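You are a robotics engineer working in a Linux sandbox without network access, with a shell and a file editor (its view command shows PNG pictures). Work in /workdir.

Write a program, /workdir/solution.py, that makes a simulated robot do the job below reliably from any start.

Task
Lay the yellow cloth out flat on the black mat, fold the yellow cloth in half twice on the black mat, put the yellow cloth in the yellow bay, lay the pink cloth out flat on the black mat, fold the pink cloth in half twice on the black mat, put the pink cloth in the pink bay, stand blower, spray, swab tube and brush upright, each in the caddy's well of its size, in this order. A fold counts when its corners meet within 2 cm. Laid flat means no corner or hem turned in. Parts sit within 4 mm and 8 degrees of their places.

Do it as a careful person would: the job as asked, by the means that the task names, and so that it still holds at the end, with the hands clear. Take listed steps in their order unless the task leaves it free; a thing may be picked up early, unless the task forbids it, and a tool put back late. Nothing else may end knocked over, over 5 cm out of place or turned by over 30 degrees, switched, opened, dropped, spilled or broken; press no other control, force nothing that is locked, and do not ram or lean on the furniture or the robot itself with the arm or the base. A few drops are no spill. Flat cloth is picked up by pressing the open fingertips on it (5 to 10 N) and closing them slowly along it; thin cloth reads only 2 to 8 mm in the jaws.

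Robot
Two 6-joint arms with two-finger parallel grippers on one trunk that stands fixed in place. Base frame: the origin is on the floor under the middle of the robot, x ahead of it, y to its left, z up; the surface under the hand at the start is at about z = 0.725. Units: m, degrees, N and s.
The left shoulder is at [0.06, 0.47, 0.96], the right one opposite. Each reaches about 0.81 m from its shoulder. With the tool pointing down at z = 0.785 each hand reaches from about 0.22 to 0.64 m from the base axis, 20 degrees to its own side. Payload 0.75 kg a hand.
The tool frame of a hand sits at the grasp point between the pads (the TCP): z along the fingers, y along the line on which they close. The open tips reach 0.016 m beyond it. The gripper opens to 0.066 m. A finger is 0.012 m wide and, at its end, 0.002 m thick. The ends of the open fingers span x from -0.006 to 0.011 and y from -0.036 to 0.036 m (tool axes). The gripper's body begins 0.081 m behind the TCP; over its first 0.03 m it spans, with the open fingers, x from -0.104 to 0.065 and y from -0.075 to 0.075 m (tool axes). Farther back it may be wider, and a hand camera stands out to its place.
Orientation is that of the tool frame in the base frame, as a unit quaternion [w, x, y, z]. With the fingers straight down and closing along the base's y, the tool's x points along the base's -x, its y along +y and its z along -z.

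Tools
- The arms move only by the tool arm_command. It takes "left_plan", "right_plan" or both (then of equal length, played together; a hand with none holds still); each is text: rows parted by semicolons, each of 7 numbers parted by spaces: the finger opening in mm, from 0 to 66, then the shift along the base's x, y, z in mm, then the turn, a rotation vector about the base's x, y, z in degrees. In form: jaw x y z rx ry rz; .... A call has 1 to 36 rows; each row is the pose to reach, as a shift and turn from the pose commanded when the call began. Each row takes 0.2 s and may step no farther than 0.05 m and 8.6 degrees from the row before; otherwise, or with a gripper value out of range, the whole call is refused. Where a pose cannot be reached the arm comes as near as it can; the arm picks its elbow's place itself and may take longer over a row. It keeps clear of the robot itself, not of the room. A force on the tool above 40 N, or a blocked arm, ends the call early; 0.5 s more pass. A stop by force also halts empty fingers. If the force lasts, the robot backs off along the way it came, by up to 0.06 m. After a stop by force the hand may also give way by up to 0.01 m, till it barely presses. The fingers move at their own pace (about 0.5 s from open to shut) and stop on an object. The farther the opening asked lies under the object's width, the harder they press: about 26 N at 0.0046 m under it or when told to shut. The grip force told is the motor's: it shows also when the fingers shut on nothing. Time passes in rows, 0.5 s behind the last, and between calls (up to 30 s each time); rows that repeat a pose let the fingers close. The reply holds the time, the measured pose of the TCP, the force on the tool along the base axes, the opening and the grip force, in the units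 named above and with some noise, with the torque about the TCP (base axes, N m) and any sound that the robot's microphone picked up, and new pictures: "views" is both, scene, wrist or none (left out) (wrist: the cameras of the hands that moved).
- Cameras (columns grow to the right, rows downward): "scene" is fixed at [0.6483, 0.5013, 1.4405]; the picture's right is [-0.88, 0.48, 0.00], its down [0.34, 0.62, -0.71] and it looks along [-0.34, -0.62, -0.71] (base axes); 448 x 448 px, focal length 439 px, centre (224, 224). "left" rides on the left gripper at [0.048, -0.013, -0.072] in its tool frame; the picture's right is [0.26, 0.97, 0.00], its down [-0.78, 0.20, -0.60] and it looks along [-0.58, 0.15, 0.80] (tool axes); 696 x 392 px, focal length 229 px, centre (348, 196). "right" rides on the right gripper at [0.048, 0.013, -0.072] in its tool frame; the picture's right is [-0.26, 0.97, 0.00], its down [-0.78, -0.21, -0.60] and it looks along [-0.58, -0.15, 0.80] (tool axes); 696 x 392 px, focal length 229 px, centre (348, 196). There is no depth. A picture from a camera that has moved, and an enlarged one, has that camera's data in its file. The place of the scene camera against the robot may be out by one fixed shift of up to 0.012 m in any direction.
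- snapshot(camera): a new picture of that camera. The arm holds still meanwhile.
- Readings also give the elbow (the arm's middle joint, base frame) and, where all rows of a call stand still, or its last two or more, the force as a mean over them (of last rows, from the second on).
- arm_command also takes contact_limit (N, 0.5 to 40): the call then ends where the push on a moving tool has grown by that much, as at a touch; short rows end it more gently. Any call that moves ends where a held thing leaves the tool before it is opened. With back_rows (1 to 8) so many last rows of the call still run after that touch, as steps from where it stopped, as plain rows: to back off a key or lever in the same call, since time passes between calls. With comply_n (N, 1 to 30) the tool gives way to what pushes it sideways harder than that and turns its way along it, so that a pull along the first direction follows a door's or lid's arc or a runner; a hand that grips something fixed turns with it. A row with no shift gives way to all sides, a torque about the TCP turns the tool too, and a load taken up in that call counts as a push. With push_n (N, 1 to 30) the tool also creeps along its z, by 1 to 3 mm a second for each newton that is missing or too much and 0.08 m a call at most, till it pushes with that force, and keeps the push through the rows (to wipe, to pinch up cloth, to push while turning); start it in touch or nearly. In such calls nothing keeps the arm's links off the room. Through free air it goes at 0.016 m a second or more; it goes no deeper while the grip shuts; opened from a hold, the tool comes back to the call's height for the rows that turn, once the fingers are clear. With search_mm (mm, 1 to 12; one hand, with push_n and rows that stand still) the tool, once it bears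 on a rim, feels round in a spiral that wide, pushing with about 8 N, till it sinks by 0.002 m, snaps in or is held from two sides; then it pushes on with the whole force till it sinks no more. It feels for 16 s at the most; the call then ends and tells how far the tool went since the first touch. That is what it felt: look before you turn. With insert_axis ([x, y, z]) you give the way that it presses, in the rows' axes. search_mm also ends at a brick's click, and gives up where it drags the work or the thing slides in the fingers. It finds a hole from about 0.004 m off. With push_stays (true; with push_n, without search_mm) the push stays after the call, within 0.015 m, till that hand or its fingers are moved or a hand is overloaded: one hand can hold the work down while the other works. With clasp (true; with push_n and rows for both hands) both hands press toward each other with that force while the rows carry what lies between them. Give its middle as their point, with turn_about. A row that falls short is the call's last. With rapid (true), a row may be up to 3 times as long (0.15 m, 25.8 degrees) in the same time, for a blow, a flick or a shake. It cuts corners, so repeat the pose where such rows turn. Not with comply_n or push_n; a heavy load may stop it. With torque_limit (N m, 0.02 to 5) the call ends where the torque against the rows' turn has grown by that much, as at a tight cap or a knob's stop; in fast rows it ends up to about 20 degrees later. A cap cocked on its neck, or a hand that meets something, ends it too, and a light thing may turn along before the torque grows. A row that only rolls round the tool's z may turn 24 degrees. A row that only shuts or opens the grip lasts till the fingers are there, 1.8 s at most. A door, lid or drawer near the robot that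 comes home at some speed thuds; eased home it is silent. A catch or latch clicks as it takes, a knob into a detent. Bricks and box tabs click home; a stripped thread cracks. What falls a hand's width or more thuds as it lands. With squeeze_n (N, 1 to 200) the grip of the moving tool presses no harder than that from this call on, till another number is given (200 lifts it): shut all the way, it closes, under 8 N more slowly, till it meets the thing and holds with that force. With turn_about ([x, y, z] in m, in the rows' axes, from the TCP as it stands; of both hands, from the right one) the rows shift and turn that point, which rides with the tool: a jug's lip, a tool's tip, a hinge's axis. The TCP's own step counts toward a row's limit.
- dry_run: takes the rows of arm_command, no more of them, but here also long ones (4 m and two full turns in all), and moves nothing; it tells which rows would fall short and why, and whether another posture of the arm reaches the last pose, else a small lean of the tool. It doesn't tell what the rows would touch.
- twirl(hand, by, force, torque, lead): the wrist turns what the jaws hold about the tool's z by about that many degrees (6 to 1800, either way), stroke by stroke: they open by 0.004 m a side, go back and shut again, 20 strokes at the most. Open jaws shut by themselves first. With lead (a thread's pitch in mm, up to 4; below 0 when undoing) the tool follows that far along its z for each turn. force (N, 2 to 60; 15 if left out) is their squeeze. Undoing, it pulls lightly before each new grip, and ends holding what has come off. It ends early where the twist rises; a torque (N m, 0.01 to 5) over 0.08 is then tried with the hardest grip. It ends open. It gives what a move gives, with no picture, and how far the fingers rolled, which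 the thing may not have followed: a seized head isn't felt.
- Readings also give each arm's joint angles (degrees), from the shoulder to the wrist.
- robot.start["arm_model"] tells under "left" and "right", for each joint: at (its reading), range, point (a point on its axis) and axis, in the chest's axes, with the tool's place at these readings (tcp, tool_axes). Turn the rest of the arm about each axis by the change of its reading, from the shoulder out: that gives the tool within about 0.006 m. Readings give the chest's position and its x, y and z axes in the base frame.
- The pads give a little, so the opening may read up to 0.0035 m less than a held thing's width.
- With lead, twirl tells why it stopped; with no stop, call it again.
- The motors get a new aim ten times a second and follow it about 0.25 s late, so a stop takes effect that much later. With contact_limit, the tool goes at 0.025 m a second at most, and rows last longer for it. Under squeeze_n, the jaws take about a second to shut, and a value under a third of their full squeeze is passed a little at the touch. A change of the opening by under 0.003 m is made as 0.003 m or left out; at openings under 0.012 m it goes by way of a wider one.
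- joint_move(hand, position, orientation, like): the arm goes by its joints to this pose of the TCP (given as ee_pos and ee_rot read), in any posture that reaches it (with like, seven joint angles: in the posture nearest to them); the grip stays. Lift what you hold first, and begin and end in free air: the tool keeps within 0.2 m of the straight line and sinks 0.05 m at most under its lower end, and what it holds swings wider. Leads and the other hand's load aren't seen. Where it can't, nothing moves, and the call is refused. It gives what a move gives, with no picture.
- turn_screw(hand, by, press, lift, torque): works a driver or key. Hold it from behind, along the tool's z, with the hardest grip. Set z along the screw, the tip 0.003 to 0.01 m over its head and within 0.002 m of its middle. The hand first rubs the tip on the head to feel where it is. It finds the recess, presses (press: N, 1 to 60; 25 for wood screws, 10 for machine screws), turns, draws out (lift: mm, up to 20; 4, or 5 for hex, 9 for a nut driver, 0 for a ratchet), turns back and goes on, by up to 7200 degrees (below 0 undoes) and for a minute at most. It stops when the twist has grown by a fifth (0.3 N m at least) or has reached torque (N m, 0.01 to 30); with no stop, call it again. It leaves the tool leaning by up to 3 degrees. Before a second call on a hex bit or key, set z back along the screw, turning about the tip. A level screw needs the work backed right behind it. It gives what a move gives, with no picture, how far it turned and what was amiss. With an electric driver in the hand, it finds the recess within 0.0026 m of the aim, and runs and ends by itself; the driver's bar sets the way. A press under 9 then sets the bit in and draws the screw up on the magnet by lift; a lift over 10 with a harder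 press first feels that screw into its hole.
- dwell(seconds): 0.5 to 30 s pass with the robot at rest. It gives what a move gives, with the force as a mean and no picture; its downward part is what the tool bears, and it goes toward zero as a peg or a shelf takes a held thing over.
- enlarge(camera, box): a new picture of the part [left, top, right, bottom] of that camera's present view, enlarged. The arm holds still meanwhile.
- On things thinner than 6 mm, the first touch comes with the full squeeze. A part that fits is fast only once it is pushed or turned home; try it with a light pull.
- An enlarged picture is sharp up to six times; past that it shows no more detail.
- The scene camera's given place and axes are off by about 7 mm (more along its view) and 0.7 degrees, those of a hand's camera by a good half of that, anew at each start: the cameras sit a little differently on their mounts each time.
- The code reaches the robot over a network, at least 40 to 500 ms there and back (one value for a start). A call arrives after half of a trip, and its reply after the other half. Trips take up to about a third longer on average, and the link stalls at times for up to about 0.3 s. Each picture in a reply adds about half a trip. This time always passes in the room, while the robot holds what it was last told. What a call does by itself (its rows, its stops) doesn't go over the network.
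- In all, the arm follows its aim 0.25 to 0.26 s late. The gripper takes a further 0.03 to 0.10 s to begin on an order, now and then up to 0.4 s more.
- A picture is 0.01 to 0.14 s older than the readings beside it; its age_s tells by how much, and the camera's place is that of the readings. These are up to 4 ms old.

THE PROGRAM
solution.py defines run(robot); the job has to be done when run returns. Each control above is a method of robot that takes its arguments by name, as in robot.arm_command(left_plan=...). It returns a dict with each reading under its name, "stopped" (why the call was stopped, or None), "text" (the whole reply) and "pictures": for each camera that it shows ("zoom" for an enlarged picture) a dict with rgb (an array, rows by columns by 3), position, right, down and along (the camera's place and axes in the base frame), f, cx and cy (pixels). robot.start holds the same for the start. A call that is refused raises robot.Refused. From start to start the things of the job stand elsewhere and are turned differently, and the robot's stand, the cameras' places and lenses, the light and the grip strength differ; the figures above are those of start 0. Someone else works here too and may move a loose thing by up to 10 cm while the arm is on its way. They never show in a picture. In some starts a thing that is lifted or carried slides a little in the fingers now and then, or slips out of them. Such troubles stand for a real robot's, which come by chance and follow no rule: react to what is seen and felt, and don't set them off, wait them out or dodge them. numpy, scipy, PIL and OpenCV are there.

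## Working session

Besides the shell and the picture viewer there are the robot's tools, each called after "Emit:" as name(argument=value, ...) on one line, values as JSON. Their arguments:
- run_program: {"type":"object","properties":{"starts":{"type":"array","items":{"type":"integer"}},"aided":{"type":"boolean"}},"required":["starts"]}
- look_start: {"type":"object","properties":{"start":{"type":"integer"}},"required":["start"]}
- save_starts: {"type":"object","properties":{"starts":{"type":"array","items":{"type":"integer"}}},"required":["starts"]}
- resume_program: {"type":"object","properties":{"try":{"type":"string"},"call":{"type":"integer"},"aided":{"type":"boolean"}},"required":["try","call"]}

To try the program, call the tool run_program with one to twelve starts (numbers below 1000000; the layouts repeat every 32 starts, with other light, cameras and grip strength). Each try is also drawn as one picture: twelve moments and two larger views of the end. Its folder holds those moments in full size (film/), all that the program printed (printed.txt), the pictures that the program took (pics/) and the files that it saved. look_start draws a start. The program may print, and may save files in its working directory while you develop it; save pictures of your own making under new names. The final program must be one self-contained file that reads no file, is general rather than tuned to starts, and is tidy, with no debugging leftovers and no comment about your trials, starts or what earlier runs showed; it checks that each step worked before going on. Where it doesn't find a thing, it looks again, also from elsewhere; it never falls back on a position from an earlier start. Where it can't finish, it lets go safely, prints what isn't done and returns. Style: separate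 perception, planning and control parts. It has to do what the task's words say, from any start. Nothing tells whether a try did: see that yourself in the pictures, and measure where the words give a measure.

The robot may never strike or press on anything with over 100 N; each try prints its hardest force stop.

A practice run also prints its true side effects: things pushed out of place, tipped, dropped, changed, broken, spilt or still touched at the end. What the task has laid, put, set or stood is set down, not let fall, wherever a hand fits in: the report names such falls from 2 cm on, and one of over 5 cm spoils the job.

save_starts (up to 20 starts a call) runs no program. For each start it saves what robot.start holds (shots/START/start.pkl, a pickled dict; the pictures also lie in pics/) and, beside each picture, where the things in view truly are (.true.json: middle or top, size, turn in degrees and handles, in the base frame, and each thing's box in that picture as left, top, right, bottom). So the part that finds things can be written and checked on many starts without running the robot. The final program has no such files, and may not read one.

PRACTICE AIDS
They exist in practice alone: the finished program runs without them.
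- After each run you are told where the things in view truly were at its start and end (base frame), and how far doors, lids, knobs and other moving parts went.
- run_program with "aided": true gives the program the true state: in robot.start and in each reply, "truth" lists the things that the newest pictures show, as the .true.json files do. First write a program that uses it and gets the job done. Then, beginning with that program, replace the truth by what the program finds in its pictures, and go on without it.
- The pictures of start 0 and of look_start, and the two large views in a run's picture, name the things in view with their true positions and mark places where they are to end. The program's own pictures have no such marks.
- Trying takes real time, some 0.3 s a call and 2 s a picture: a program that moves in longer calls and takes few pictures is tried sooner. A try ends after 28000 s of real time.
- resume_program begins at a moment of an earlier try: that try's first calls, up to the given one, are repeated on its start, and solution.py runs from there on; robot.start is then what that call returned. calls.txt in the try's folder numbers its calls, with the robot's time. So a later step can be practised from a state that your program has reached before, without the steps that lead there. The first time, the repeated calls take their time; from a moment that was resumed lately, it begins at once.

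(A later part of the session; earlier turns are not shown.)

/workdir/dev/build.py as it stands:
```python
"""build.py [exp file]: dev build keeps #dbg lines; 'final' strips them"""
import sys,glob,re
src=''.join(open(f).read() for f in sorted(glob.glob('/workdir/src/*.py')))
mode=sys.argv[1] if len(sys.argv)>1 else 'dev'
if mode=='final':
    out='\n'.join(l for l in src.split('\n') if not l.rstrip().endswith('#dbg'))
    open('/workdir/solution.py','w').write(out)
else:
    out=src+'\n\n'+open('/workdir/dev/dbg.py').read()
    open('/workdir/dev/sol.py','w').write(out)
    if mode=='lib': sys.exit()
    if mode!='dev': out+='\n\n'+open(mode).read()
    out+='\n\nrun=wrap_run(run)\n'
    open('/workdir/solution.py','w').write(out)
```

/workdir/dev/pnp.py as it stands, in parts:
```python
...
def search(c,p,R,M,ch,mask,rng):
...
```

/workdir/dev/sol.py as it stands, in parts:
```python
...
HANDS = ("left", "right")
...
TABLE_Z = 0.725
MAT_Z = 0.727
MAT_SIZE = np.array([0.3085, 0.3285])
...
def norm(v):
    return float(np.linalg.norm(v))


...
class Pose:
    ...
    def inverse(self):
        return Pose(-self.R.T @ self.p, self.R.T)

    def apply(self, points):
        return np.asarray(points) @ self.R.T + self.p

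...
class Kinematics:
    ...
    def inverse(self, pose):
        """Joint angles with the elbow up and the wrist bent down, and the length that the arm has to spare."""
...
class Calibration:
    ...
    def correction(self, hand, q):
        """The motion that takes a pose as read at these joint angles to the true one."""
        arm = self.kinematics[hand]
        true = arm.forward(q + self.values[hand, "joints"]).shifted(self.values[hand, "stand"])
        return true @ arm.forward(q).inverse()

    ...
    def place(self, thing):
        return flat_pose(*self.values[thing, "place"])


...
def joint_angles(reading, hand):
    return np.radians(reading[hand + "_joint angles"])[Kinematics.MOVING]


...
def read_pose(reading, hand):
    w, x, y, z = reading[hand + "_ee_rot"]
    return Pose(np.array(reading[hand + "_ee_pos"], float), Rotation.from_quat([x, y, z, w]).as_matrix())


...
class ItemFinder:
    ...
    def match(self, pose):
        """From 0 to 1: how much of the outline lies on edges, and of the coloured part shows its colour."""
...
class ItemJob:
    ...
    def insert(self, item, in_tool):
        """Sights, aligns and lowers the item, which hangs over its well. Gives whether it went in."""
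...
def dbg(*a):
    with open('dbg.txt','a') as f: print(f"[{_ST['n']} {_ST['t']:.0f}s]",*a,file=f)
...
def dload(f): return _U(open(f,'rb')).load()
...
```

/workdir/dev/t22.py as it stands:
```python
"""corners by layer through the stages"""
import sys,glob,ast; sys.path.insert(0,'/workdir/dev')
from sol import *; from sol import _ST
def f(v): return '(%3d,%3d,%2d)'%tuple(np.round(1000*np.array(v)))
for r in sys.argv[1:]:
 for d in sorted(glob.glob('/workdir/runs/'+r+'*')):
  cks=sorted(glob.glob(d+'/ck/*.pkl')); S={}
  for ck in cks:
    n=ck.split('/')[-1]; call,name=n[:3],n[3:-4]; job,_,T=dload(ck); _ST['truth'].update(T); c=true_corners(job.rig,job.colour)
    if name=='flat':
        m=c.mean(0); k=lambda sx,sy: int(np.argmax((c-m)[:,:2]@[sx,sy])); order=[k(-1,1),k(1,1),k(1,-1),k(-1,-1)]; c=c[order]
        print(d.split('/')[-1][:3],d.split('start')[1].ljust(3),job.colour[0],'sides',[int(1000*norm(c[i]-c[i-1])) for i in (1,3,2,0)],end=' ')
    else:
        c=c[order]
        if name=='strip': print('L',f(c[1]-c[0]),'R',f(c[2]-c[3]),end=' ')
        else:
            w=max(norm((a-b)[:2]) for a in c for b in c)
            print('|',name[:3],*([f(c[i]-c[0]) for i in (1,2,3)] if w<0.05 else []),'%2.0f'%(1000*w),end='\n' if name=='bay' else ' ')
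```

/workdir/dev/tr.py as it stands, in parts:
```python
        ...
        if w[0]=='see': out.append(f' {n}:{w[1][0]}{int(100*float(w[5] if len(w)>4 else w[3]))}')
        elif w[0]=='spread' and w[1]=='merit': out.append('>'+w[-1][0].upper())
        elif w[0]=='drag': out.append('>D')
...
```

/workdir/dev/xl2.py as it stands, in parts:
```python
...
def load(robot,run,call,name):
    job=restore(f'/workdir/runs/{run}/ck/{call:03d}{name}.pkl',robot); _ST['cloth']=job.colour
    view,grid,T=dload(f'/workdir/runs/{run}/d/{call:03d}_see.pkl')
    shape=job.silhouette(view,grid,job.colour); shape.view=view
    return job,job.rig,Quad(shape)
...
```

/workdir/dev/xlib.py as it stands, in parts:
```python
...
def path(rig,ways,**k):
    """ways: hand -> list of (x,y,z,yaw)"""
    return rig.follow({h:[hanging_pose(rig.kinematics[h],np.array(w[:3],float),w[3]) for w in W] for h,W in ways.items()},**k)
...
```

View /workdir/view/a.png

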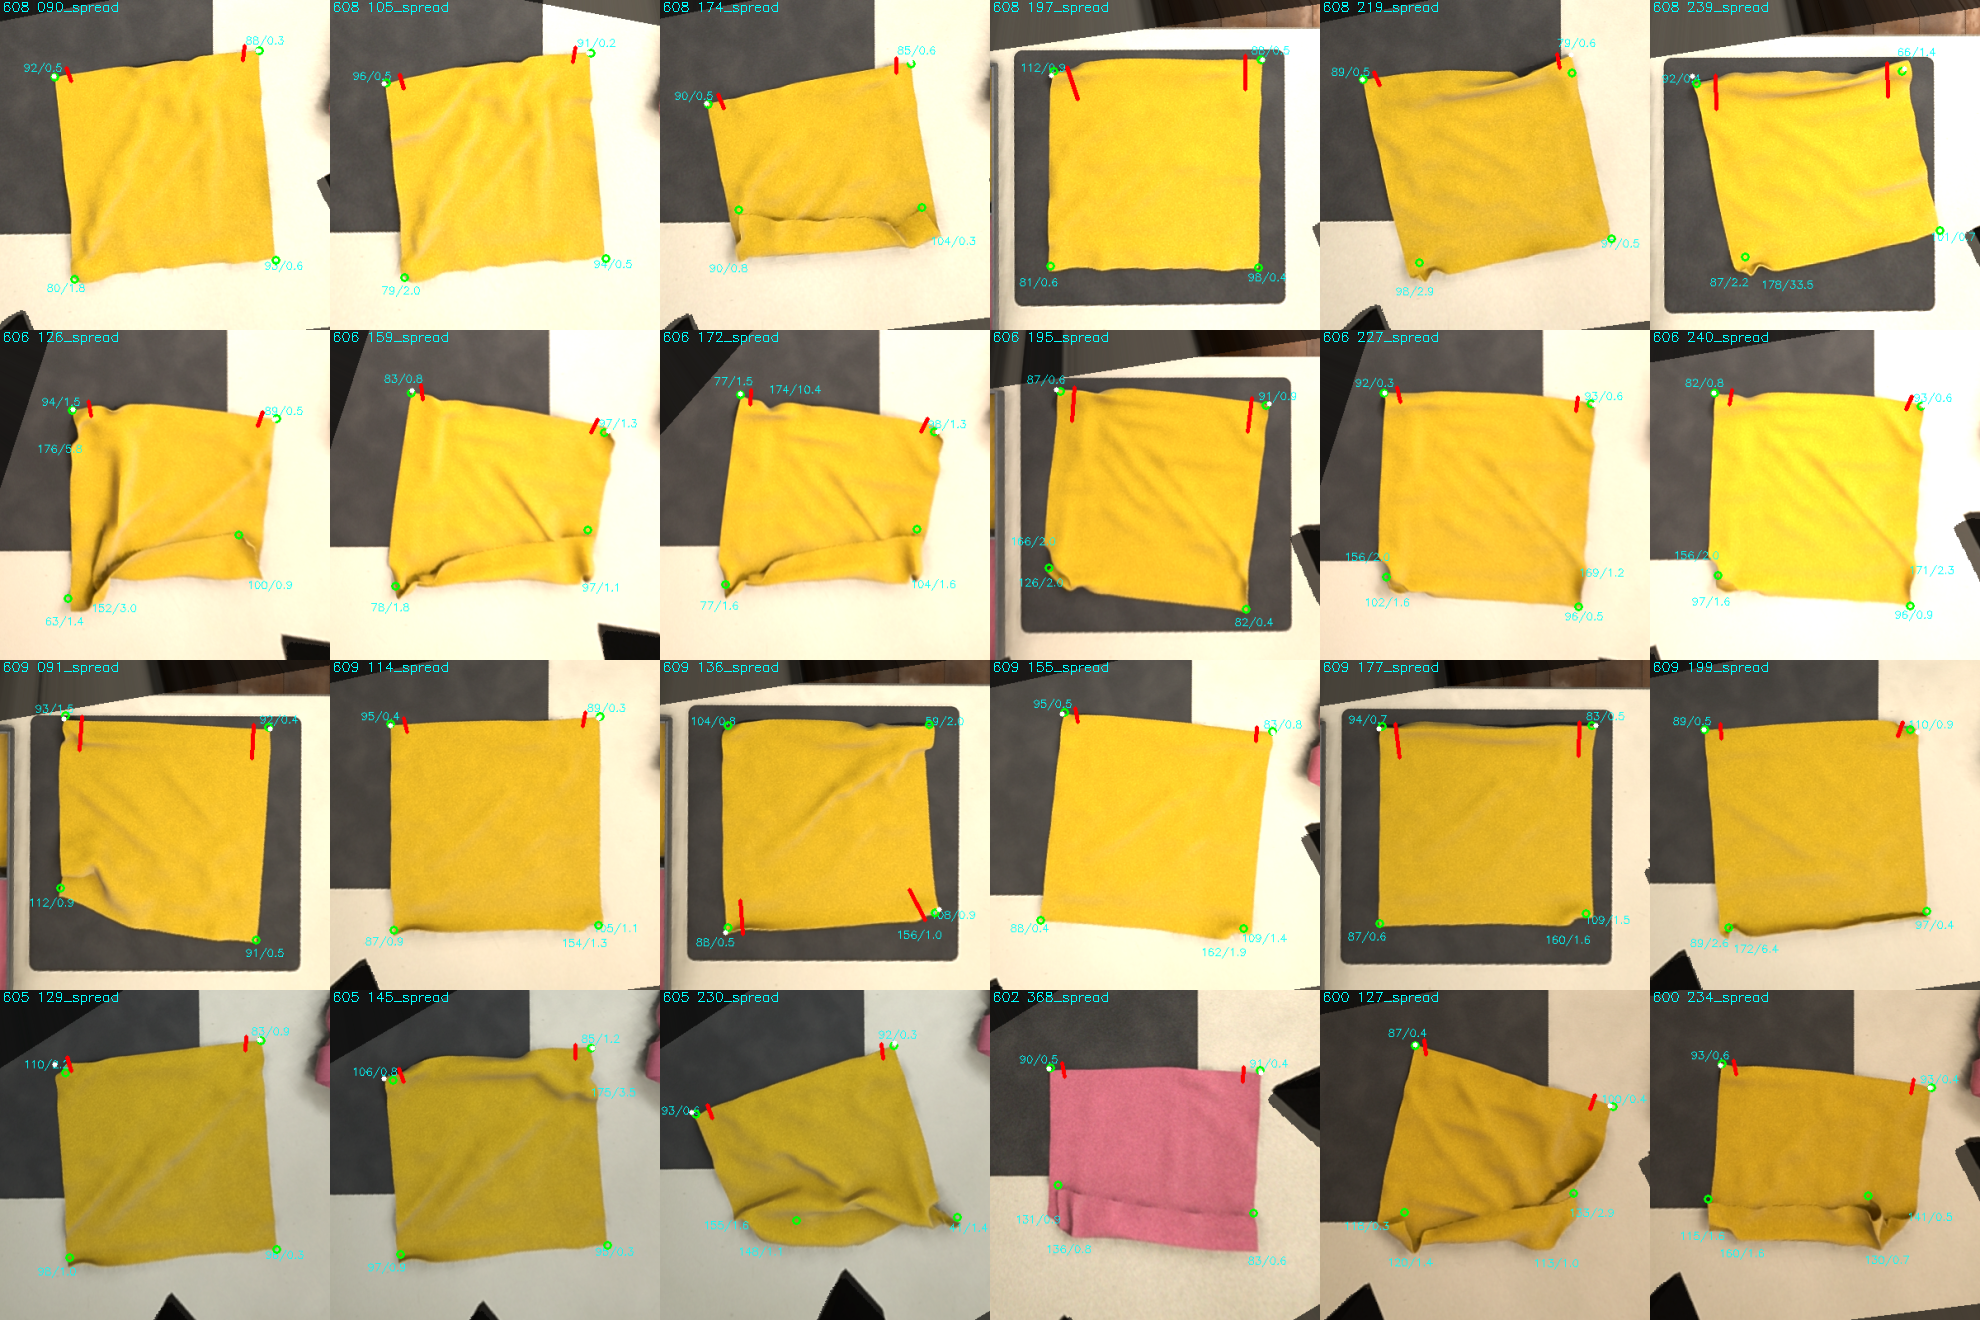

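```bash
cd /workdir; ls runs | cut -d_ -f1 | uniq -c | tail -22 | tr '\n' ' '; echo; sed -i "s/out.append('>'+w\[-1\]\[0\].upper())/out.append('>'+{'True':'H','False':'R'}.get(w[-1],w[-1][0].upper()))/" dev/tr.py; for r in 057 064; do python3 dev/tr.py $r | sed 's/ [0-9]*:/ /g'; done
```

```text
      8 050       1 051       1 052       1 053       1 054       1 055       1 056       8 057       1 058       1 059       1 060       1 061       1 062       1 063       1 064      12 065       1 066       1 067       1 068       1 069       1 070      12 071 
400  y28>R(1.7,3.5)o y43>R(0.0,3.2)miss y44>R(2.9,3.5)o y54>H(3.5,8.1)o y72>H(2.6,4.6)o y71>H(2.6,2.9)n y91>H(2.3,8.7)n y89>H(2.9,1.7)!lefto y39>R(3.5,1.7)o y50>R(2.6,2.0)o y70>D(1.7) y34>H(2.6,2.3)o y68>R(2.3,1.7)o y71>H(3.2,2.0)n y96>H(2.6,1.7)n y96>H(2.3,1.7)n y95>H(8.1,1.7)n y97>H(2.3,1.4)n y95>H(2.3,1.7)n y96>H(2.3,1.7)n y96>H(2.3,1.7)n y95>H(2.3,1.7)n y95>H(2.3,1.7)n y96>R(2.6,2.3)o y96>R(1.7,2.3)o y74>D(2.0) y41>R(3.8,1.7)o y47>R(2.0,3.2)o y78>H(2.3,2.0)n y95>H(1.7,2.6)n UNFINISHED
401  y28>R(4.2,2.5)o y44>R(3.1,2.8)o y36>R(1.7,7.3)o y83>Hmiss y82>H(2.2,2.2)n y92>H(2.8,2.5)n y92s y93>FOLD1 y54[[-16,3,4],[15,-14,10]]>L756], y28 REL29 REL33 p27>D(2.5) p38>Rmiss p39>R(3.4,1.7)o p33>R(2.5,2.2)o p57>H(3.4,1.7)o p75>Rmiss p73>Rmiss p69>R!reach!reach(2.2,2.2)o p80>H(1.7,2.5)n p97>FOLD1 p51[[14,-24,7],[-24,-16,7]]>L753], p31[[-15,21,1],[24,-20,4]] REL122
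402  y28>Rmiss y32>D(1.2)!reach y45>H!left(3.2,0.6)miss y44>Hmiss y43>R(7.2,3.2)o y77>H(2.8,2.8)n y97ss y97>FOLD1 y49[[5,5,1],[4,4,7]]>L756], y27 REL26 REL15 p27>D(2.2) p61>R(2.2,1.2)o p76>R!left(1.6,0.4)miss p75>R(2.0,3.0)o p79>H(2.6,2.2)n p98>H(2.2,2.4)n p95s p96>FOLD1 p51[[14,-15,7],[5,18,13]]>L755], p27 REL30 REL39
403  y28>R(3.6,3.3)o y49>Rmiss y48>R(1.0,1.7)o y91>H!left(1.0,0.0)miss y90>H!left(2.0,0.0)miss y90>H(1.7,2.6)n y98>FOLD1 y52[[5,-17,3],[20,12,11]]>L754], y34[[5,-18,3],[-23,10,3]] REL155 p27>D(2.6) p47>H(2.6,1.7)o p67>R(2.6,2.3)o p72>Hmiss p70>H(1.7,1.7)n!left p98>H(1.3,1.7)n p99>FOLD1 p51[[2,-1,9],[-5,-4,15]]>L755], p28 REL17 REL19
404  y28>R(4.4,3.4)o y41>R(1.7,2.9)o y65>Hmiss y62>H!F(1.7,2.3)n y97>H(1.7,2.3)n y97>H(1.7,4.6)n y98>H(1.9,2.3)n y98>FOLD1 y51[[5,-18,3],[16,18,15]]>L757], y34[[6,-19,4],[-32,-5,20]] REL155 p27>D(5.1) p40>R(8.2,1.7)o p63>H(1.7,2.3)n p99>FOLD1 p52[[1,0,3],[3,2,10]]>L752], p28 REL24 REL19
405  y28>Rmiss y31>D(3.6) y36>H(1.9,3.6)n y78>H(1.9,3.6)n y81>H(8.4,3.8)!lefto y48>R(1.9,8.6)o y74>R(2.4,1.7)o y78>H(7.9,2.4)n y97ss y98>FOLD1 y50[[4,-2,2],[6,6,1]]>L756], y25 REL18 REL15 p27>D(2.4) p56>Hmiss p54>R(1.7,1.7)o p72>R(1.9,2.4)o p79>H(1.9,2.4)n p97s p97>FOLD1 p51[[16,0,15],[19,12,12]]>L755], p27 REL31 REL44
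409  y28>R(2.9,5.0)o y39>H(1.7,3.4)n y70>Rmiss y70>Rmiss y65>R(2.7,1.7)o y86>Hmiss y84>H(2.7,2.4)n y88>H(2.7,2.2)n y82>H(2.9,2.5)n y83>H(2.8,2.7)n y88>H(2.7,1.7)n y98>Hmiss y91>H(2.2,1.7)n y97s y98>FOLD1 y52[[-5,18,5],[0,0,0]]>L758], y34 REL173 p27>D(2.9) p48>Hmiss p49>H(2.7,1.8)o p68>R(2.2,2.1)o p79>Hmiss p78>H(1.8,2.5)n p98>FOLD1 p50[[6,2,1],[14,13,7]]>L754], p35[[-10,-1,1],[3,12,5]] REL142
410  y28>R(3.9,2.7)o y48>Hmiss y47>R(2.3,2.7)o y34>R(8.6,3.5)o y59>R(2.0,7.8)o y54>R(3.1,2.3)o y51>R(2.7,2.0)o y48>R(2.3,1.6)o y65>Hmiss y64>H(1.6,2.0)n y88>H(2.3,3.1)n y88>H(1.6,1.6)n y97s y97>FOLD1 y50[[1,-10,1],[-19,-5,7]]>L756], y31[[0,-9,1],[-31,10,4]] REL150 p27>D(2.7) p54>Rmiss p48>R(2.3,2.3)o p75>Rmiss p76>Rmiss p76>R(1.6,2.3)o p87>H!left(0.0,2.0)miss p85>H(1.6,2.3)n p97s p99>FOLD1 p50[[1,2,6],[11,7,9]]>L752], p34[[1,2,6],[-11,-3,5]] REL161
403  y99(2.6,2.6)n y95(2.6,2.6)n y87(2.6,2.6)o y73
```

```bash
cd /workdir; python3 dev/tr.py 065 | sed 's/ [0-9]*:/ /g' | grep -o "y[0-9]*>FOLD1.*" | cut -c1-420; python3 dev/t22.py 065 071 2>&1 | tail -32; cat > dev/x40.py <<'EOF'
def run(robot):
    t=time.time(); robot.dwell(seconds=12); print(t,time.time())
EOF
python3 dev/build.py dev/x40.py
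```

```text
y96>FOLD1 y52[[-2,-4,7],[-21,-9,4]]>L11.0 y52[[-3,-5,8],[-19,0,4]]>L40.0 y26 REL27 REL42 p27>D(2.0) p45>R(2.4,1.7)o p56>H(3.4,2.4)o p87>Hmiss p84>Hmiss p81>Hmiss p77>R!left(0.0,2.4)miss p76>D(1.7) p60>R(2.0,1.7)o p71>H(2.0,2.0)n p94 p94s p95>FOLD1 p53[[7,-17,1],[-31,-17,17]]>L13.0 p50[[8,-23,1],[-30,21,22]]>L34.0 p27[[4,-17,2],[3,23,17]] REL58
y99>FOLD1 y51[[5,4,6],[-7,-6,24]]>L4.0 y49[[1,5,7],[-8,-8,24]]>L33.0 y28 REL25 REL21 p27>D(6.4) p39>R(2.2,7.7)o p66>R(2.2,3.1)o p63>R(2.7,2.4)o p70>H(2.2,2.8)n p80>H(2.1,2.9)n p78>H(2.2,3.8)o p77>R(1.5,2.5)o p77>R(1.7,1.8)o p72>D(1.8) p46>R(1.5,6.2)o p42>D(2.2) p38>H(2.0,7.1)o p48>R(2.1,2.1)o UNFINISHED
y95>FOLD1 y50[[2,0,1],[4,-3,3]]>L9.0 y50[[5,-4,2],[-10,11,11]]>L14.0 y49[[4,-3,3],[-8,13,5]]!F y49[[4,-3,3],[-8,13,5]] y49[[4,-3,3],[-8,13,5]]>R(2.5,0.0)miss y50[[0,-1,2],[-8,8,4]]>R(2.0,2.8)o y63>H(2.2,2.5)n y96 y96>FOLD1 y50[[2,-1,2],[0,0,0]]>L40.0 y27 REL20 REL22 p27>D(2.5) p44>Hmiss p45>H(1.7,1.7)o p57>R(2.5,2.5)o p88>H(2.5,1.7)!lefto p34>R(3.4,3.1)!lefto p36>R(1.7,2.8)o p52>H(2.2,3.1)o p71>D(2.0) p41>H(2.2,2.5)o
y95>FOLD1 y49[[7,8,4],[-3,5,20]]>L40.0 y26 REL20 REL21 p27>D(2.4) p46>R(2.6,2.3)o p48>R(2.3,3.2)!lefto p42>Rmiss!reach p39>R(2.5,3.3)o p42>D(3.0) p41>R(8.5,2.4)o p66>Hmiss p63>R(2.1,2.8)!lefto p36>R!left(0.0,2.6)miss p36>R(2.5,2.2)o p56>D(2.2) p43>R(2.2,4.1)o p44>R(2.6,4.2)o UNFINISHED
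y93>FOLD1 y49[[3,17,20],[22,1,25]]>L35.0 y27 REL45 REL42 p27>D(2.7) p48>R(2.1,1.8)o p52>R(1.8,2.5)o p48>R(2.9,2.7)o p55>R(1.7,2.8)o p47>R(3.4,2.7)o p44>R(2.2,2.7)o p49>H(2.5,2.0)o p75>R(2.1,1.5)o p85>H(2.0,2.4)n p96 p96>H(1.7,2.7)n p96 p95>H(1.7,2.8)o p96>H(2.2,1.5)n p97 p96>FOLD1 p50[[0,10,18],[-13,5,18]]>L37.0 p26 REL54 REL53
065 501 y sides [255, 241, 254, 247] L ( -2, -4, 7) R (-21, -9, 4) | pac ( -3, -3, 5) (-17,  1, 7) (  7,-12, 4) 27 | bay ( -3, -5, 6) (-17, -4, 8) ( 16,-28, 0) 41
065 501 p sides [250, 235, 256, 245] L (  7,-17, 1) R (-31,-17,17) | pac 64 | bay 54
065 502 y sides [249, 253, 250, 257] L ( -7, -6,24) R (  5,  4, 6) | pac ( -1, -1, 2) (  5, 23, 0) (  0, 16,16) 25 | bay ( -2, -1, 2) (  2, 15, 0) ( -2,  6,18) 16
065 507 y sides [238, 249, 252, 252] L (  4, -3, 3) R (  2,  0, 1) 065 507 y sides [240, 245, 254, 254] L (  2, -1, 2) R (  2,  4, 0) | pac (  1,  0, 2) (  3,  9,18) (  2,  7,16)  9 | bay (  0,  0, 2) ( -4, -4,21) (  0, -8,10)  8
065 507 p sides [246, 252, 241, 254] L (  1,  2, 4) R ( -1, 15,20) | pac ( -3,  7, 0) (  5,  2, 4) ( -5,  3,32) 10 | bay ( -2,  2, 0) (  2, -2, 7) ( -3,-14,31) 16
065 508 y sides [244, 248, 247, 239] L ( -3,  5,20) R (  7,  8, 4) | pac ( -1,  4, 1) (  8,  8,16) (  2, 11,17) 11 | bay ( -1,  0, 9) (  7, -6,19) (  8,-10,15) 13
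065 509 y sides [233, 239, 251, 239] L (  3, 17,20) R ( 22,  1,25) | pac (  9, 17, 4) ( -1, 36, 0) ( -6, 27,36) 36 | bay ( -5,  7, 6) (-12, 25, 0) ( -9,  1,34) 28
065 509 p sides [249, 237, 253, 234] L (  0, 10,18) R (-13,  5,18) | pac ( -2, 11,16) (-38,-21, 4) ( -4,  6,36) 48 | bay 52
| see 177 | see 284 | see 319 | see 319 | see 319 | see 283 | see 282 | see 359 | see 334 | see 264 | see 312 | see 302 | see 299 | see 327 | see 177 | see 247 | see 251 | see 279 | see 235 | see 290 | see 303 | see 304 | see 348 071 601 y sides [254, 232, 252, 253] | see 355 | see 263 L (  6, -9,-2) R (-13, -9,-5) | pac (  4,-10, 7) (-17, 15,-2) (-10, -2, 3) 33 | see (  4,-10, 7) (-17, 15,-2) (-10, -2, 3) 33 | bay (  3, -9, 2) (-17,  5,-1) ( -2,-11, 3) 24
| see 176 | see 315 | see 349 | see 345 | see 302 071 601 p sides [253, 242, 249, 253] | see 355 | see 256 L (  2, -2, 8) R (  3,  4, 2) | pac (  1, -1, 3) ( -3,  0, 5) ( -5, -4, 7)  7 | see (  1, -1, 3) ( -3,  0, 5) ( -5, -4, 7)  7 | bay (  0,  1, 3) ( -1, -9, 2) ( -1,-14, 4) 15
| see 177 | see 277 | see 334 | see 354 071 602 y sides [247, 251, 253, 254] | see 356 | see 254 L (  3,  0, 2) R (  7,  1, 1) | pac (  2,  1, 2) (  0, 50, 2) (-11, 41, 6) 50 | see (  2,  1, 2) (  0, 50, 2) (-11, 41, 6) 50 | bay (  1,  2, 2) ( -2, 39, 0) ( -9, 27, 2) 39
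| see 175 | see 294 | see 287 | see 266 | see 260 | see 267 | see 272 | see 266 | see 311 | see 274 | see 258 | see 302 | see 300 | see 298 | see 177 | see 236 | see 243 | see 296 | see 297 | see 293 | see 300 071 603 y sides [258, 250, 243, 243] | see 356 | see 252 L (  3,  1,10) R ( -2,  7,15) | see 250 | see 251 | see 251 | see 251 | see 267 071 603 y sides [257, 245, 246, 250] | see 358 | see 257 L (  3,  4, 3) R ( -2,  8,11) | pac (  3,  3, 4) ( -5,  4, 8) ( -4, -4,19) 10 | see (  3,  3, 4) ( -5,  4, 8) ( -4, -4,19) 10 | bay (  1,  1, 4) ( -7,  0, 7) (  2,-16,13) 18
| see 175 | see 286 | see 287 | see 286 | see 360 | see 359 | see 197 | see 252 | see 261 | see 261 | see 263 | see 270 | see 213 | see 268 | see 177 | see 178 | see 179 | see 247 | see 286 | see 319 | see 347 | see 344 | see 355 | see 347 | see 336 | see 349 | see 344 | see 344 | see 346 | see 177 | see 357 | see 352 | see 357 | see 350 | see 341 | see 330 | see 324 | see 325 | see 346 | see 341 | see 341 | see 345 | see 262 | see 177 | see 236 | see 301 | see 283 | see 334 | see 336 | see 314 | see 314 | see 348 | see 352 | see 351 | see 350 | see 345 | see 344 | see 177 | see 293 | see 310 | see 355 071 607 y sides [250, 255, 253, 253] | see 361 | see 255 L (  4,  1, 3) R (  2,  0, 4) | pac 84 | see 84 | bay (  1,  0, 2) (-13, 20,-3) (-19, 16, 5) 26
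| see 180 | see 294 | see 278 | see 303 | see 362 | see 361 | see 351 071 607 p sides [255, 242, 252, 256] | see 356 | see 259 L (  0, -9, 2) R (-12, -2,13) | pac (  1, -7, 1) (-17, 23, 0) ( -1,  8,26) 35 | see (  1, -7, 1) (-17, 23, 0) ( -1,  8,26) 35 | bay (  1, -3, 1) (-22, 13, 4) (  3, -2,20) 29
| see 177 | see 289 | see 356 | see 354 | see 354 | see 354 | see 353 | see 354 | see 288 | see 357 | see 357 | see 344 | see 344 | see 347 | see 177 | see 237 | see 357 | see 360 | see 346 | see 362 | see 352 | see 348 | see 342 | see 340 | see 333 | see 348 | see 351 | see 344 | see 177 | see 247 | see 286 | see 279 | see 361 | see 361 | see 358 | see 347 071 610 y sides [251, 236, 247, 256] | see 356 | see 256 L (  2,  1, 1) R ( -8,  9,10) | pac (  1,  2, 1) ( -9, 13, 1) ( -7,  9,12) 16 | see (  1,  2, 1) ( -9, 13, 1) ( -7,  9,12) 16 | bay ( -2,  2, 1) ( -7,  7, 4) ( -2, -5, 8) 13
| see 175 | see 310 | see 271 | see 268 | see 355 | see 355 071 610 p sides [256, 252, 255, 257] | see 363 | see 258 L (  8, -4,-1) R ( -3, -1,14) | pac 155 | see 155 | see 153 | see 126 | see 238 | see 273 | see 339 | see 340 | see 348 | see 336 | see 358 | see 354 | see 349 071 610 p sides [226, 239, 248, 255] | see 345 | see 258 L (-18,-17,17) R (-10, -2,21) | pac 58 | see 58 | bay 52
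| see 177 | see 304 | see 316 | see 359 | see 360 | see 364 | see 360 | see 360 | see 364 071 611 y sides [239, 247, 246, 238] | see 364 | see 258 L ( 13, 19,12) R ( -8, 13,17) | see 258 | see 258 | see 259 | see 259 | see 257 | see 259 | see 353 | see 355 | see 348 | see 361 | see 360 | see 358 | see 281 | see 353 | see 354 | see 342 | see 325 | see 343 
```

Emit:
resume_program(try="057_start403", call=155)

```text
start 403: the program ran to its end; ended at 277 s after 1 calls; force stops 0; side effects: none; picture: runs/072_start403/film.png
truly, at the start (base frame, m): yellow cloth middle [0.483, 0.14, 0.74], its own corners [[0.381, 0.099, 0.726], [0.451, 0.147, 0.726], [0.557, 0.076, 0.727], [0.478, 0.23, 0.727]], 29% lying open; black mat top [0.45, -0.1, 0.727], turned -90.0 degrees; yellow bay top [0.396, -0.37, 0.729], turned -90.0 degrees; pink cloth middle [0.42, 0.263, 0.741], its own corners [[0.429, 0.337, 0.726], [0.504, 0.282, 0.726], [0.403, 0.32, 0.729], [0.329, 0.294, 0.726]], 27% lying open; pink bay top [0.564, -0.37, 0.729], turned -90.0 degrees; air blower middle [0.517, -0.611, 0.777], turned -146.0 degrees; screen spray middle [0.415, -0.595, 0.777], turned 68.0 degrees; swab tube middle [0.66, -0.566, 0.764], turned -39.0 degrees; dusting brush middle [0.524, -0.548, 0.769], turned -63.0 degrees; cleaning caddy middle [0.48, -0.396, 0.739], turned -90.0 degrees
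truly, at the end (base frame, m): yellow cloth middle [0.446, -0.105, 0.729], its own corners [[0.563, -0.241, 0.728], [0.58, 0.013, 0.73], [0.328, 0.032, 0.728], [0.315, -0.221, 0.729]], 98% lying open; black mat top [0.45, -0.1, 0.727], turned -90.0 degrees; yellow bay top [0.396, -0.37, 0.729], turned -90.0 degrees; pink cloth middle [0.42, 0.263, 0.741], its own corners [[0.429, 0.337, 0.726], [0.504, 0.282, 0.726], [0.403, 0.32, 0.729], [0.329, 0.294, 0.726]], 27% lying open; pink bay top [0.564, -0.37, 0.729], turned -90.0 degrees; air blower middle [0.517, -0.611, 0.777], turned -146.0 degrees; screen spray middle [0.415, -0.595, 0.777], turned 68.0 degrees; swab tube middle [0.66, -0.566, 0.764], turned -39.0 degrees; dusting brush middle [0.524, -0.548, 0.769], turned -63.0 degrees; array drive middle [0.365, 0.473, 0.783], turned -90.0 degrees; array drive middle [0.365, 0.501, 0.783], turned -90.0 degrees; array drive middle [0.365, 0.529, 0.783], turned -90.0 degrees; array drive middle [0.365, 0.557, 0.783], turned -90.0 degrees; drive rack middle [0.365, 0.515, 0.74], turned -90.0 degrees; memory module middle [0.484, 0.459, 0.748], turned -90.0 degrees; controller card middle [0.518, 0.538, 0.76], turned -90.0 degrees
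1798109970.8541791 1798109980.7179854
```

Emit:
resume_program(try="071_start600", call=1)

```text
start 600: the program ran to its end; ended at 16 s after 1 calls; force stops 0; side effects: none; picture: runs/073_start600/film.png
truly, at the start (base frame, m): yellow cloth middle [0.483, 0.14, 0.74], its own corners [[0.381, 0.099, 0.726], [0.451, 0.147, 0.726], [0.557, 0.076, 0.727], [0.478, 0.23, 0.727]], 29% lying open; black mat top [0.45, -0.1, 0.727], turned -90.0 degrees; yellow bay top [0.396, -0.37, 0.729], turned -90.0 degrees; pink cloth middle [0.42, 0.263, 0.741], its own corners [[0.429, 0.337, 0.726], [0.504, 0.282, 0.726], [0.403, 0.32, 0.729], [0.329, 0.294, 0.726]], 27% lying open; pink bay top [0.564, -0.37, 0.729], turned -90.0 degrees; air blower middle [0.734, -0.514, 0.777], turned 102.0 degrees; screen spray middle [0.416, -0.557, 0.777], turned -119.0 degrees; swab tube middle [0.325, -0.594, 0.764], turned -63.0 degrees; dusting brush middle [0.556, -0.551, 0.769], turned -80.0 degrees; cleaning caddy middle [0.48, -0.396, 0.739], turned -90.0 degrees
truly, at the end (base frame, m): yellow cloth middle [0.483, 0.14, 0.74], its own corners [[0.381, 0.099, 0.726], [0.451, 0.147, 0.726], [0.557, 0.076, 0.727], [0.478, 0.23, 0.727]], 29% lying open; black mat top [0.45, -0.1, 0.727], turned -90.0 degrees; yellow bay top [0.396, -0.37, 0.729], turned -90.0 degrees; pink cloth middle [0.42, 0.263, 0.741], its own corners [[0.429, 0.337, 0.726], [0.504, 0.282, 0.726], [0.403, 0.32, 0.729], [0.329, 0.294, 0.726]], 27% lying open; pink bay top [0.564, -0.37, 0.729], turned -90.0 degrees; air blower middle [0.734, -0.514, 0.777], turned 102.0 degrees; screen spray middle [0.416, -0.557, 0.777], turned -119.0 degrees; swab tube middle [0.325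, -0.594, 0.764], turned -63.0 degrees; dusting brush middle [0.556, -0.551, 0.769], turned -80.0 degrees; array drive middle [0.365, 0.473, 0.783], turned -90.0 degrees; array drive middle [0.365, 0.501, 0.783], turned -90.0 degrees; array drive middle [0.365, 0.529, 0.783], turned -90.0 degrees; array drive middle [0.365, 0.557, 0.783], turned -90.0 degrees; drive rack middle [0.365, 0.515, 0.74], turned -90.0 degrees; memory module middle [0.484, 0.459, 0.748], turned -90.0 degrees; memory module middle [0.484, 0.541, 0.748], turned -90.0 degrees
1798110034.7685542 1798110047.5024014
```

```bash
cd /workdir; ls -ld --time-style=full-iso runs/07[23]*; cat runs/07[23]*/printed.txt
```

```text
drwxr-xr-x 4 agent agent 4096 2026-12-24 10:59:57.752196104 +0000 runs/072_start403
drwxr-xr-x 3 agent agent 4096 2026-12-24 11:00:56.808193452 +0000 runs/073_start600
1798109970.8541791 1798109980.7179854
1798110034.7685542 1798110047.5024014
```

```bash
cd /workdir; cat > dev/t30.py <<'EOF'
"""scoop features vs outcome, recomputed from the logs"""
import sys,glob; sys.path.insert(0,'/workdir/dev')
from sol import *
rows=[]
for run in sys.argv[1:]:
  for r in sorted(glob.glob(f'/workdir/runs/{run}*')):
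    cks=sorted(glob.glob(r+'/ck/*.pkl')); sees=sorted(glob.glob(r+'/d/*_see.pkl'))
    if not sees: continue
    cal=dload(sees[0])[0].calibration; mat=cal.place('mat'); L={n:(k,rep) for n,_,k,rep,_ in pickle.load(open(r+'/log.pkl','rb'))}
    lines=[re.match(r'\[(\d+) \d+s\] (.*)',l) for l in open(r+'/dbg.txt')]; lines=[(int(m[1]),m[2]) for m in lines if m]
    kind=None
    for i,(n,x) in enumerate(lines):
        if x.startswith('spread merit'): kind='H' if x.endswith(('True','hem_spread')) else 'N' if x.endswith('neat_spread') else 'R'
        if x.startswith('drag'): kind='D'
        if x.startswith('strip'): kind='F2'
        if x.startswith('packet'): kind='S'
        if x.startswith(('fold1','smooth')): kind='P'
        if x.startswith('pressed') and kind in('H','R','F2','D'):
            nxt=[(m,y) for m,y in lines[i+1:i+7]]
            sh=[m for m,y in nxt if y.startswith('shut')]
            if not sh: continue
            for h in HANDS:
                if f"'{h}'" not in x: continue
                def geo(rep):
                    p=cal.correction(h,joint_angles(rep,h))@read_pose(rep,h); w=rep[h+'_width']; s=-np.sign(p.R[2,1])
                    tip=p.tip+s*p.R[:,1]*w/2; on=np.all(np.abs(mat.inverse().apply(tip)[:2])<MAT_SIZE/2)
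                    return p,tip,on,w
                p,tip,on,w=geo(L[n][1]); p2,tip2,on2,w2=geo(L[sh[0]][1])
                tilt=np.degrees(np.arcsin(abs(p.R[2,1]))); lean=np.degrees(np.arcsin(abs(p.R[2,0])))
                if tilt<6 or tilt>25: continue
                f=L[n][1].get(h+'_mean force',L[n][1][h+'_ft_force'])[2]; f2=L[sh[0]][1][h+'_ft_force'][2]
                ok=w2>0.0008
                if kind=='F2':
                    b=[y for m,y in nxt if y.startswith('lift2')]; pk=[y for m,y in lines[i+1:i+14] if y.startswith('REL')]
                    if b and 'bare' in b[0]: ok=float(b[0].split()[4])>25
                    else: ok=bool(pk) and int(re.search(r'max (\d+)',pk[0])[1])<70
                z0=MAT_Z if on else TABLE_Z
                rows.append((kind,r.split('/')[-1],n,h[0],int(on),int(on2),tilt,lean,1000*(tip[2]-z0-0.006*np.sin(np.radians(lean))),f,1000*(tip2[2]-z0-0.006*np.sin(np.radians(lean))),f2,1000*norm((tip2-tip)[:2]),1000*w2,ok))
pickle.dump(rows,open('/tmp/rows.pkl','wb'))
for r in rows:
    if r[0]=='F2': print(*r[1:3],*['%.1f'%v for v in r[6:14]],r[14])
H=[r for r in rows if r[0]=='H']; A=np.array([r[4:15] for r in H],float); print(len(H),A[:,-1].mean())
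for k,name in enumerate('on on2 tilt lean z f z2 f2 travel'.split()):
    o=np.argsort(A[:,k],kind='stable'); print(name,[('%.1f'%A[c,k].mean(),'%.2f'%A[c,-1].mean(),'%.2f'%np.mean((A[c,-2]<1.95)&(A[c,-1]>0))) for c in np.array_split(o,5)])
EOF
python3 dev/build.py lib; python3 dev/t30.py 050 057 065 071
```

```text
050_start18 326 7.7 0.1 2.5 5.3 3.7 14.4 17.8 7.2 False
050_start18 684 7.8 0.2 2.1 6.3 7.3 8.4 23.9 2.3 True
050_start19 153 7.8 0.2 1.9 6.5 2.6 12.4 17.0 9.0 False
050_start19 269 8.1 0.5 2.0 6.0 2.9 9.7 15.4 8.4 True
050_start20 164 8.1 0.1 0.6 5.4 4.1 5.6 25.0 2.2 True
050_start20 298 7.5 0.8 0.8 6.9 2.4 3.7 24.2 2.7 True
050_start22 139 8.2 0.2 0.5 6.6 2.5 6.6 22.8 1.9 True
050_start22 302 8.3 0.2 0.6 5.9 2.1 8.8 18.5 1.5 False
050_start23 138 8.3 0.2 -0.1 5.7 5.3 6.5 27.9 2.1 True
050_start23 348 8.3 0.5 -0.8 6.0 0.9 7.9 21.5 2.4 False
050_start25 142 8.2 0.3 -0.3 6.9 1.2 10.0 24.9 2.6 False
050_start25 330 7.5 1.1 -0.2 5.4 0.3 11.5 16.8 8.3 False
050_start26 227 7.3 0.2 1.0 5.7 2.4 13.4 18.6 7.9 True
050_start26 424 7.9 0.0 1.0 6.4 2.5 6.4 22.0 1.8 False
057_start401 206 12.1 0.4 0.9 6.3 2.3 4.5 27.6 6.2 True
057_start401 420 11.9 0.3 0.9 6.6 2.2 5.7 27.8 2.5 False
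057_start402 197 15.3 0.2 1.7 5.8 3.1 10.9 20.9 4.0 True
057_start402 374 15.2 0.5 1.2 6.6 2.6 6.4 22.9 5.0 True
057_start403 181 11.9 0.1 0.8 6.0 2.4 8.4 28.3 2.3 False
057_start403 353 12.3 0.4 0.7 6.9 0.8 11.4 19.9 8.3 True
057_start404 198 14.1 0.3 0.4 5.1 1.5 10.5 24.7 2.9 False
057_start404 311 14.9 0.1 0.4 6.9 2.0 6.2 22.5 3.2 True
057_start405 254 12.0 0.1 2.0 14.9 3.0 18.5 23.4 6.7 True
057_start405 416 10.6 0.2 1.6 5.4 2.3 11.9 24.6 6.7 True
057_start409 319 11.3 0.3 0.6 3.1 1.4 9.6 26.8 4.1 False
057_start409 488 12.0 0.5 0.5 5.3 1.8 5.0 23.5 6.2 False
057_start410 313 15.0 0.2 1.9 5.6 3.3 8.6 23.8 9.0 False
057_start410 510 14.9 0.3 1.3 7.0 2.7 8.7 26.2 2.0 False
065_start501 161 11.8 0.1 5.5 5.7 7.1 5.8 35.1 2.0 False
065_start501 175 12.5 0.4 6.8 6.6 8.9 14.9 29.0 2.4 True
065_start501 421 12.2 0.6 5.4 6.3 7.3 5.7 25.0 5.1 False
065_start501 434 12.4 0.0 5.4 6.0 6.7 6.1 24.2 4.4 True
065_start502 206 12.2 0.3 1.4 5.8 1.3 19.2 19.2 7.8 False
065_start502 221 12.0 0.1 1.4 6.7 1.7 11.6 25.2 4.9 True
065_start507 278 12.1 0.0 1.4 5.1 4.1 8.0 35.7 2.2 False
065_start507 291 12.4 0.4 6.9 7.3 5.4 6.4 35.2 2.8 False
065_start507 396 12.1 0.0 1.1 5.2 1.1 12.7 28.4 8.7 True
065_start507 696 12.2 0.4 1.0 4.8 2.6 9.5 24.1 6.4 True
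065_start508 384 11.1 0.1 1.7 5.1 1.7 14.3 22.4 6.3 True
065_start509 406 11.5 0.1 1.3 9.1 1.7 15.8 33.2 3.8 True
065_start509 750 12.2 0.2 1.3 7.1 2.2 11.7 25.5 2.4 True
474 0.9071729957805907
on [('0.0', '0.89', '0.21'), ('0.8', '0.91', '0.23'), ('1.0', '0.92', '0.24'), ('1.0', '0.87', '0.04'), ('1.0', '0.95', '0.23')]
on2 [('0.0', '0.89', '0.21'), ('0.8', '0.91', '0.23'), ('1.0', '0.92', '0.24'), ('1.0', '0.87', '0.04'), ('1.0', '0.95', '0.23')]
tilt [('8.3', '0.91', '0.27'), ('11.7', '0.87', '0.17'), ('12.0', '0.95', '0.20'), ('12.2', '0.92', '0.19'), ('12.5', '0.89', '0.13')]
lean [('0.1', '0.94', '0.17'), ('2.3', '0.89', '0.17'), ('11.7', '0.93', '0.20'), ('12.0', '0.86', '0.23'), ('23.1', '0.91', '0.19')]
z [('-0.5', '0.95', '0.31'), ('0.5', '0.87', '0.22'), ('1.2', '0.95', '0.16'), ('1.8', '0.89', '0.16'), ('3.4', '0.87', '0.12')]
f [('4.6', '0.91', '0.28'), ('5.5', '0.88', '0.14'), ('6.0', '0.89', '0.20'), ('6.6', '0.93', '0.09'), ('7.4', '0.93', '0.24')]
z2 [('0.1', '0.92', '0.17'), ('1.2', '0.92', '0.19'), ('2.0', '0.91', '0.14'), ('2.9', '0.87', '0.20'), ('5.1', '0.93', '0.27')]
f2 [('3.4', '0.91', '0.14'), ('4.9', '0.87', '0.23'), ('5.9', '0.93', '0.24'), ('7.1', '0.86', '0.20'), ('10.6', '0.97', '0.15')]
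travel [('18.8', '0.94', '0.06'), ('22.6', '0.92', '0.22'), ('24.9', '0.92', '0.21'), ('26.9', '0.88', '0.15'), ('29.3', '0.88', '0.32')]
```

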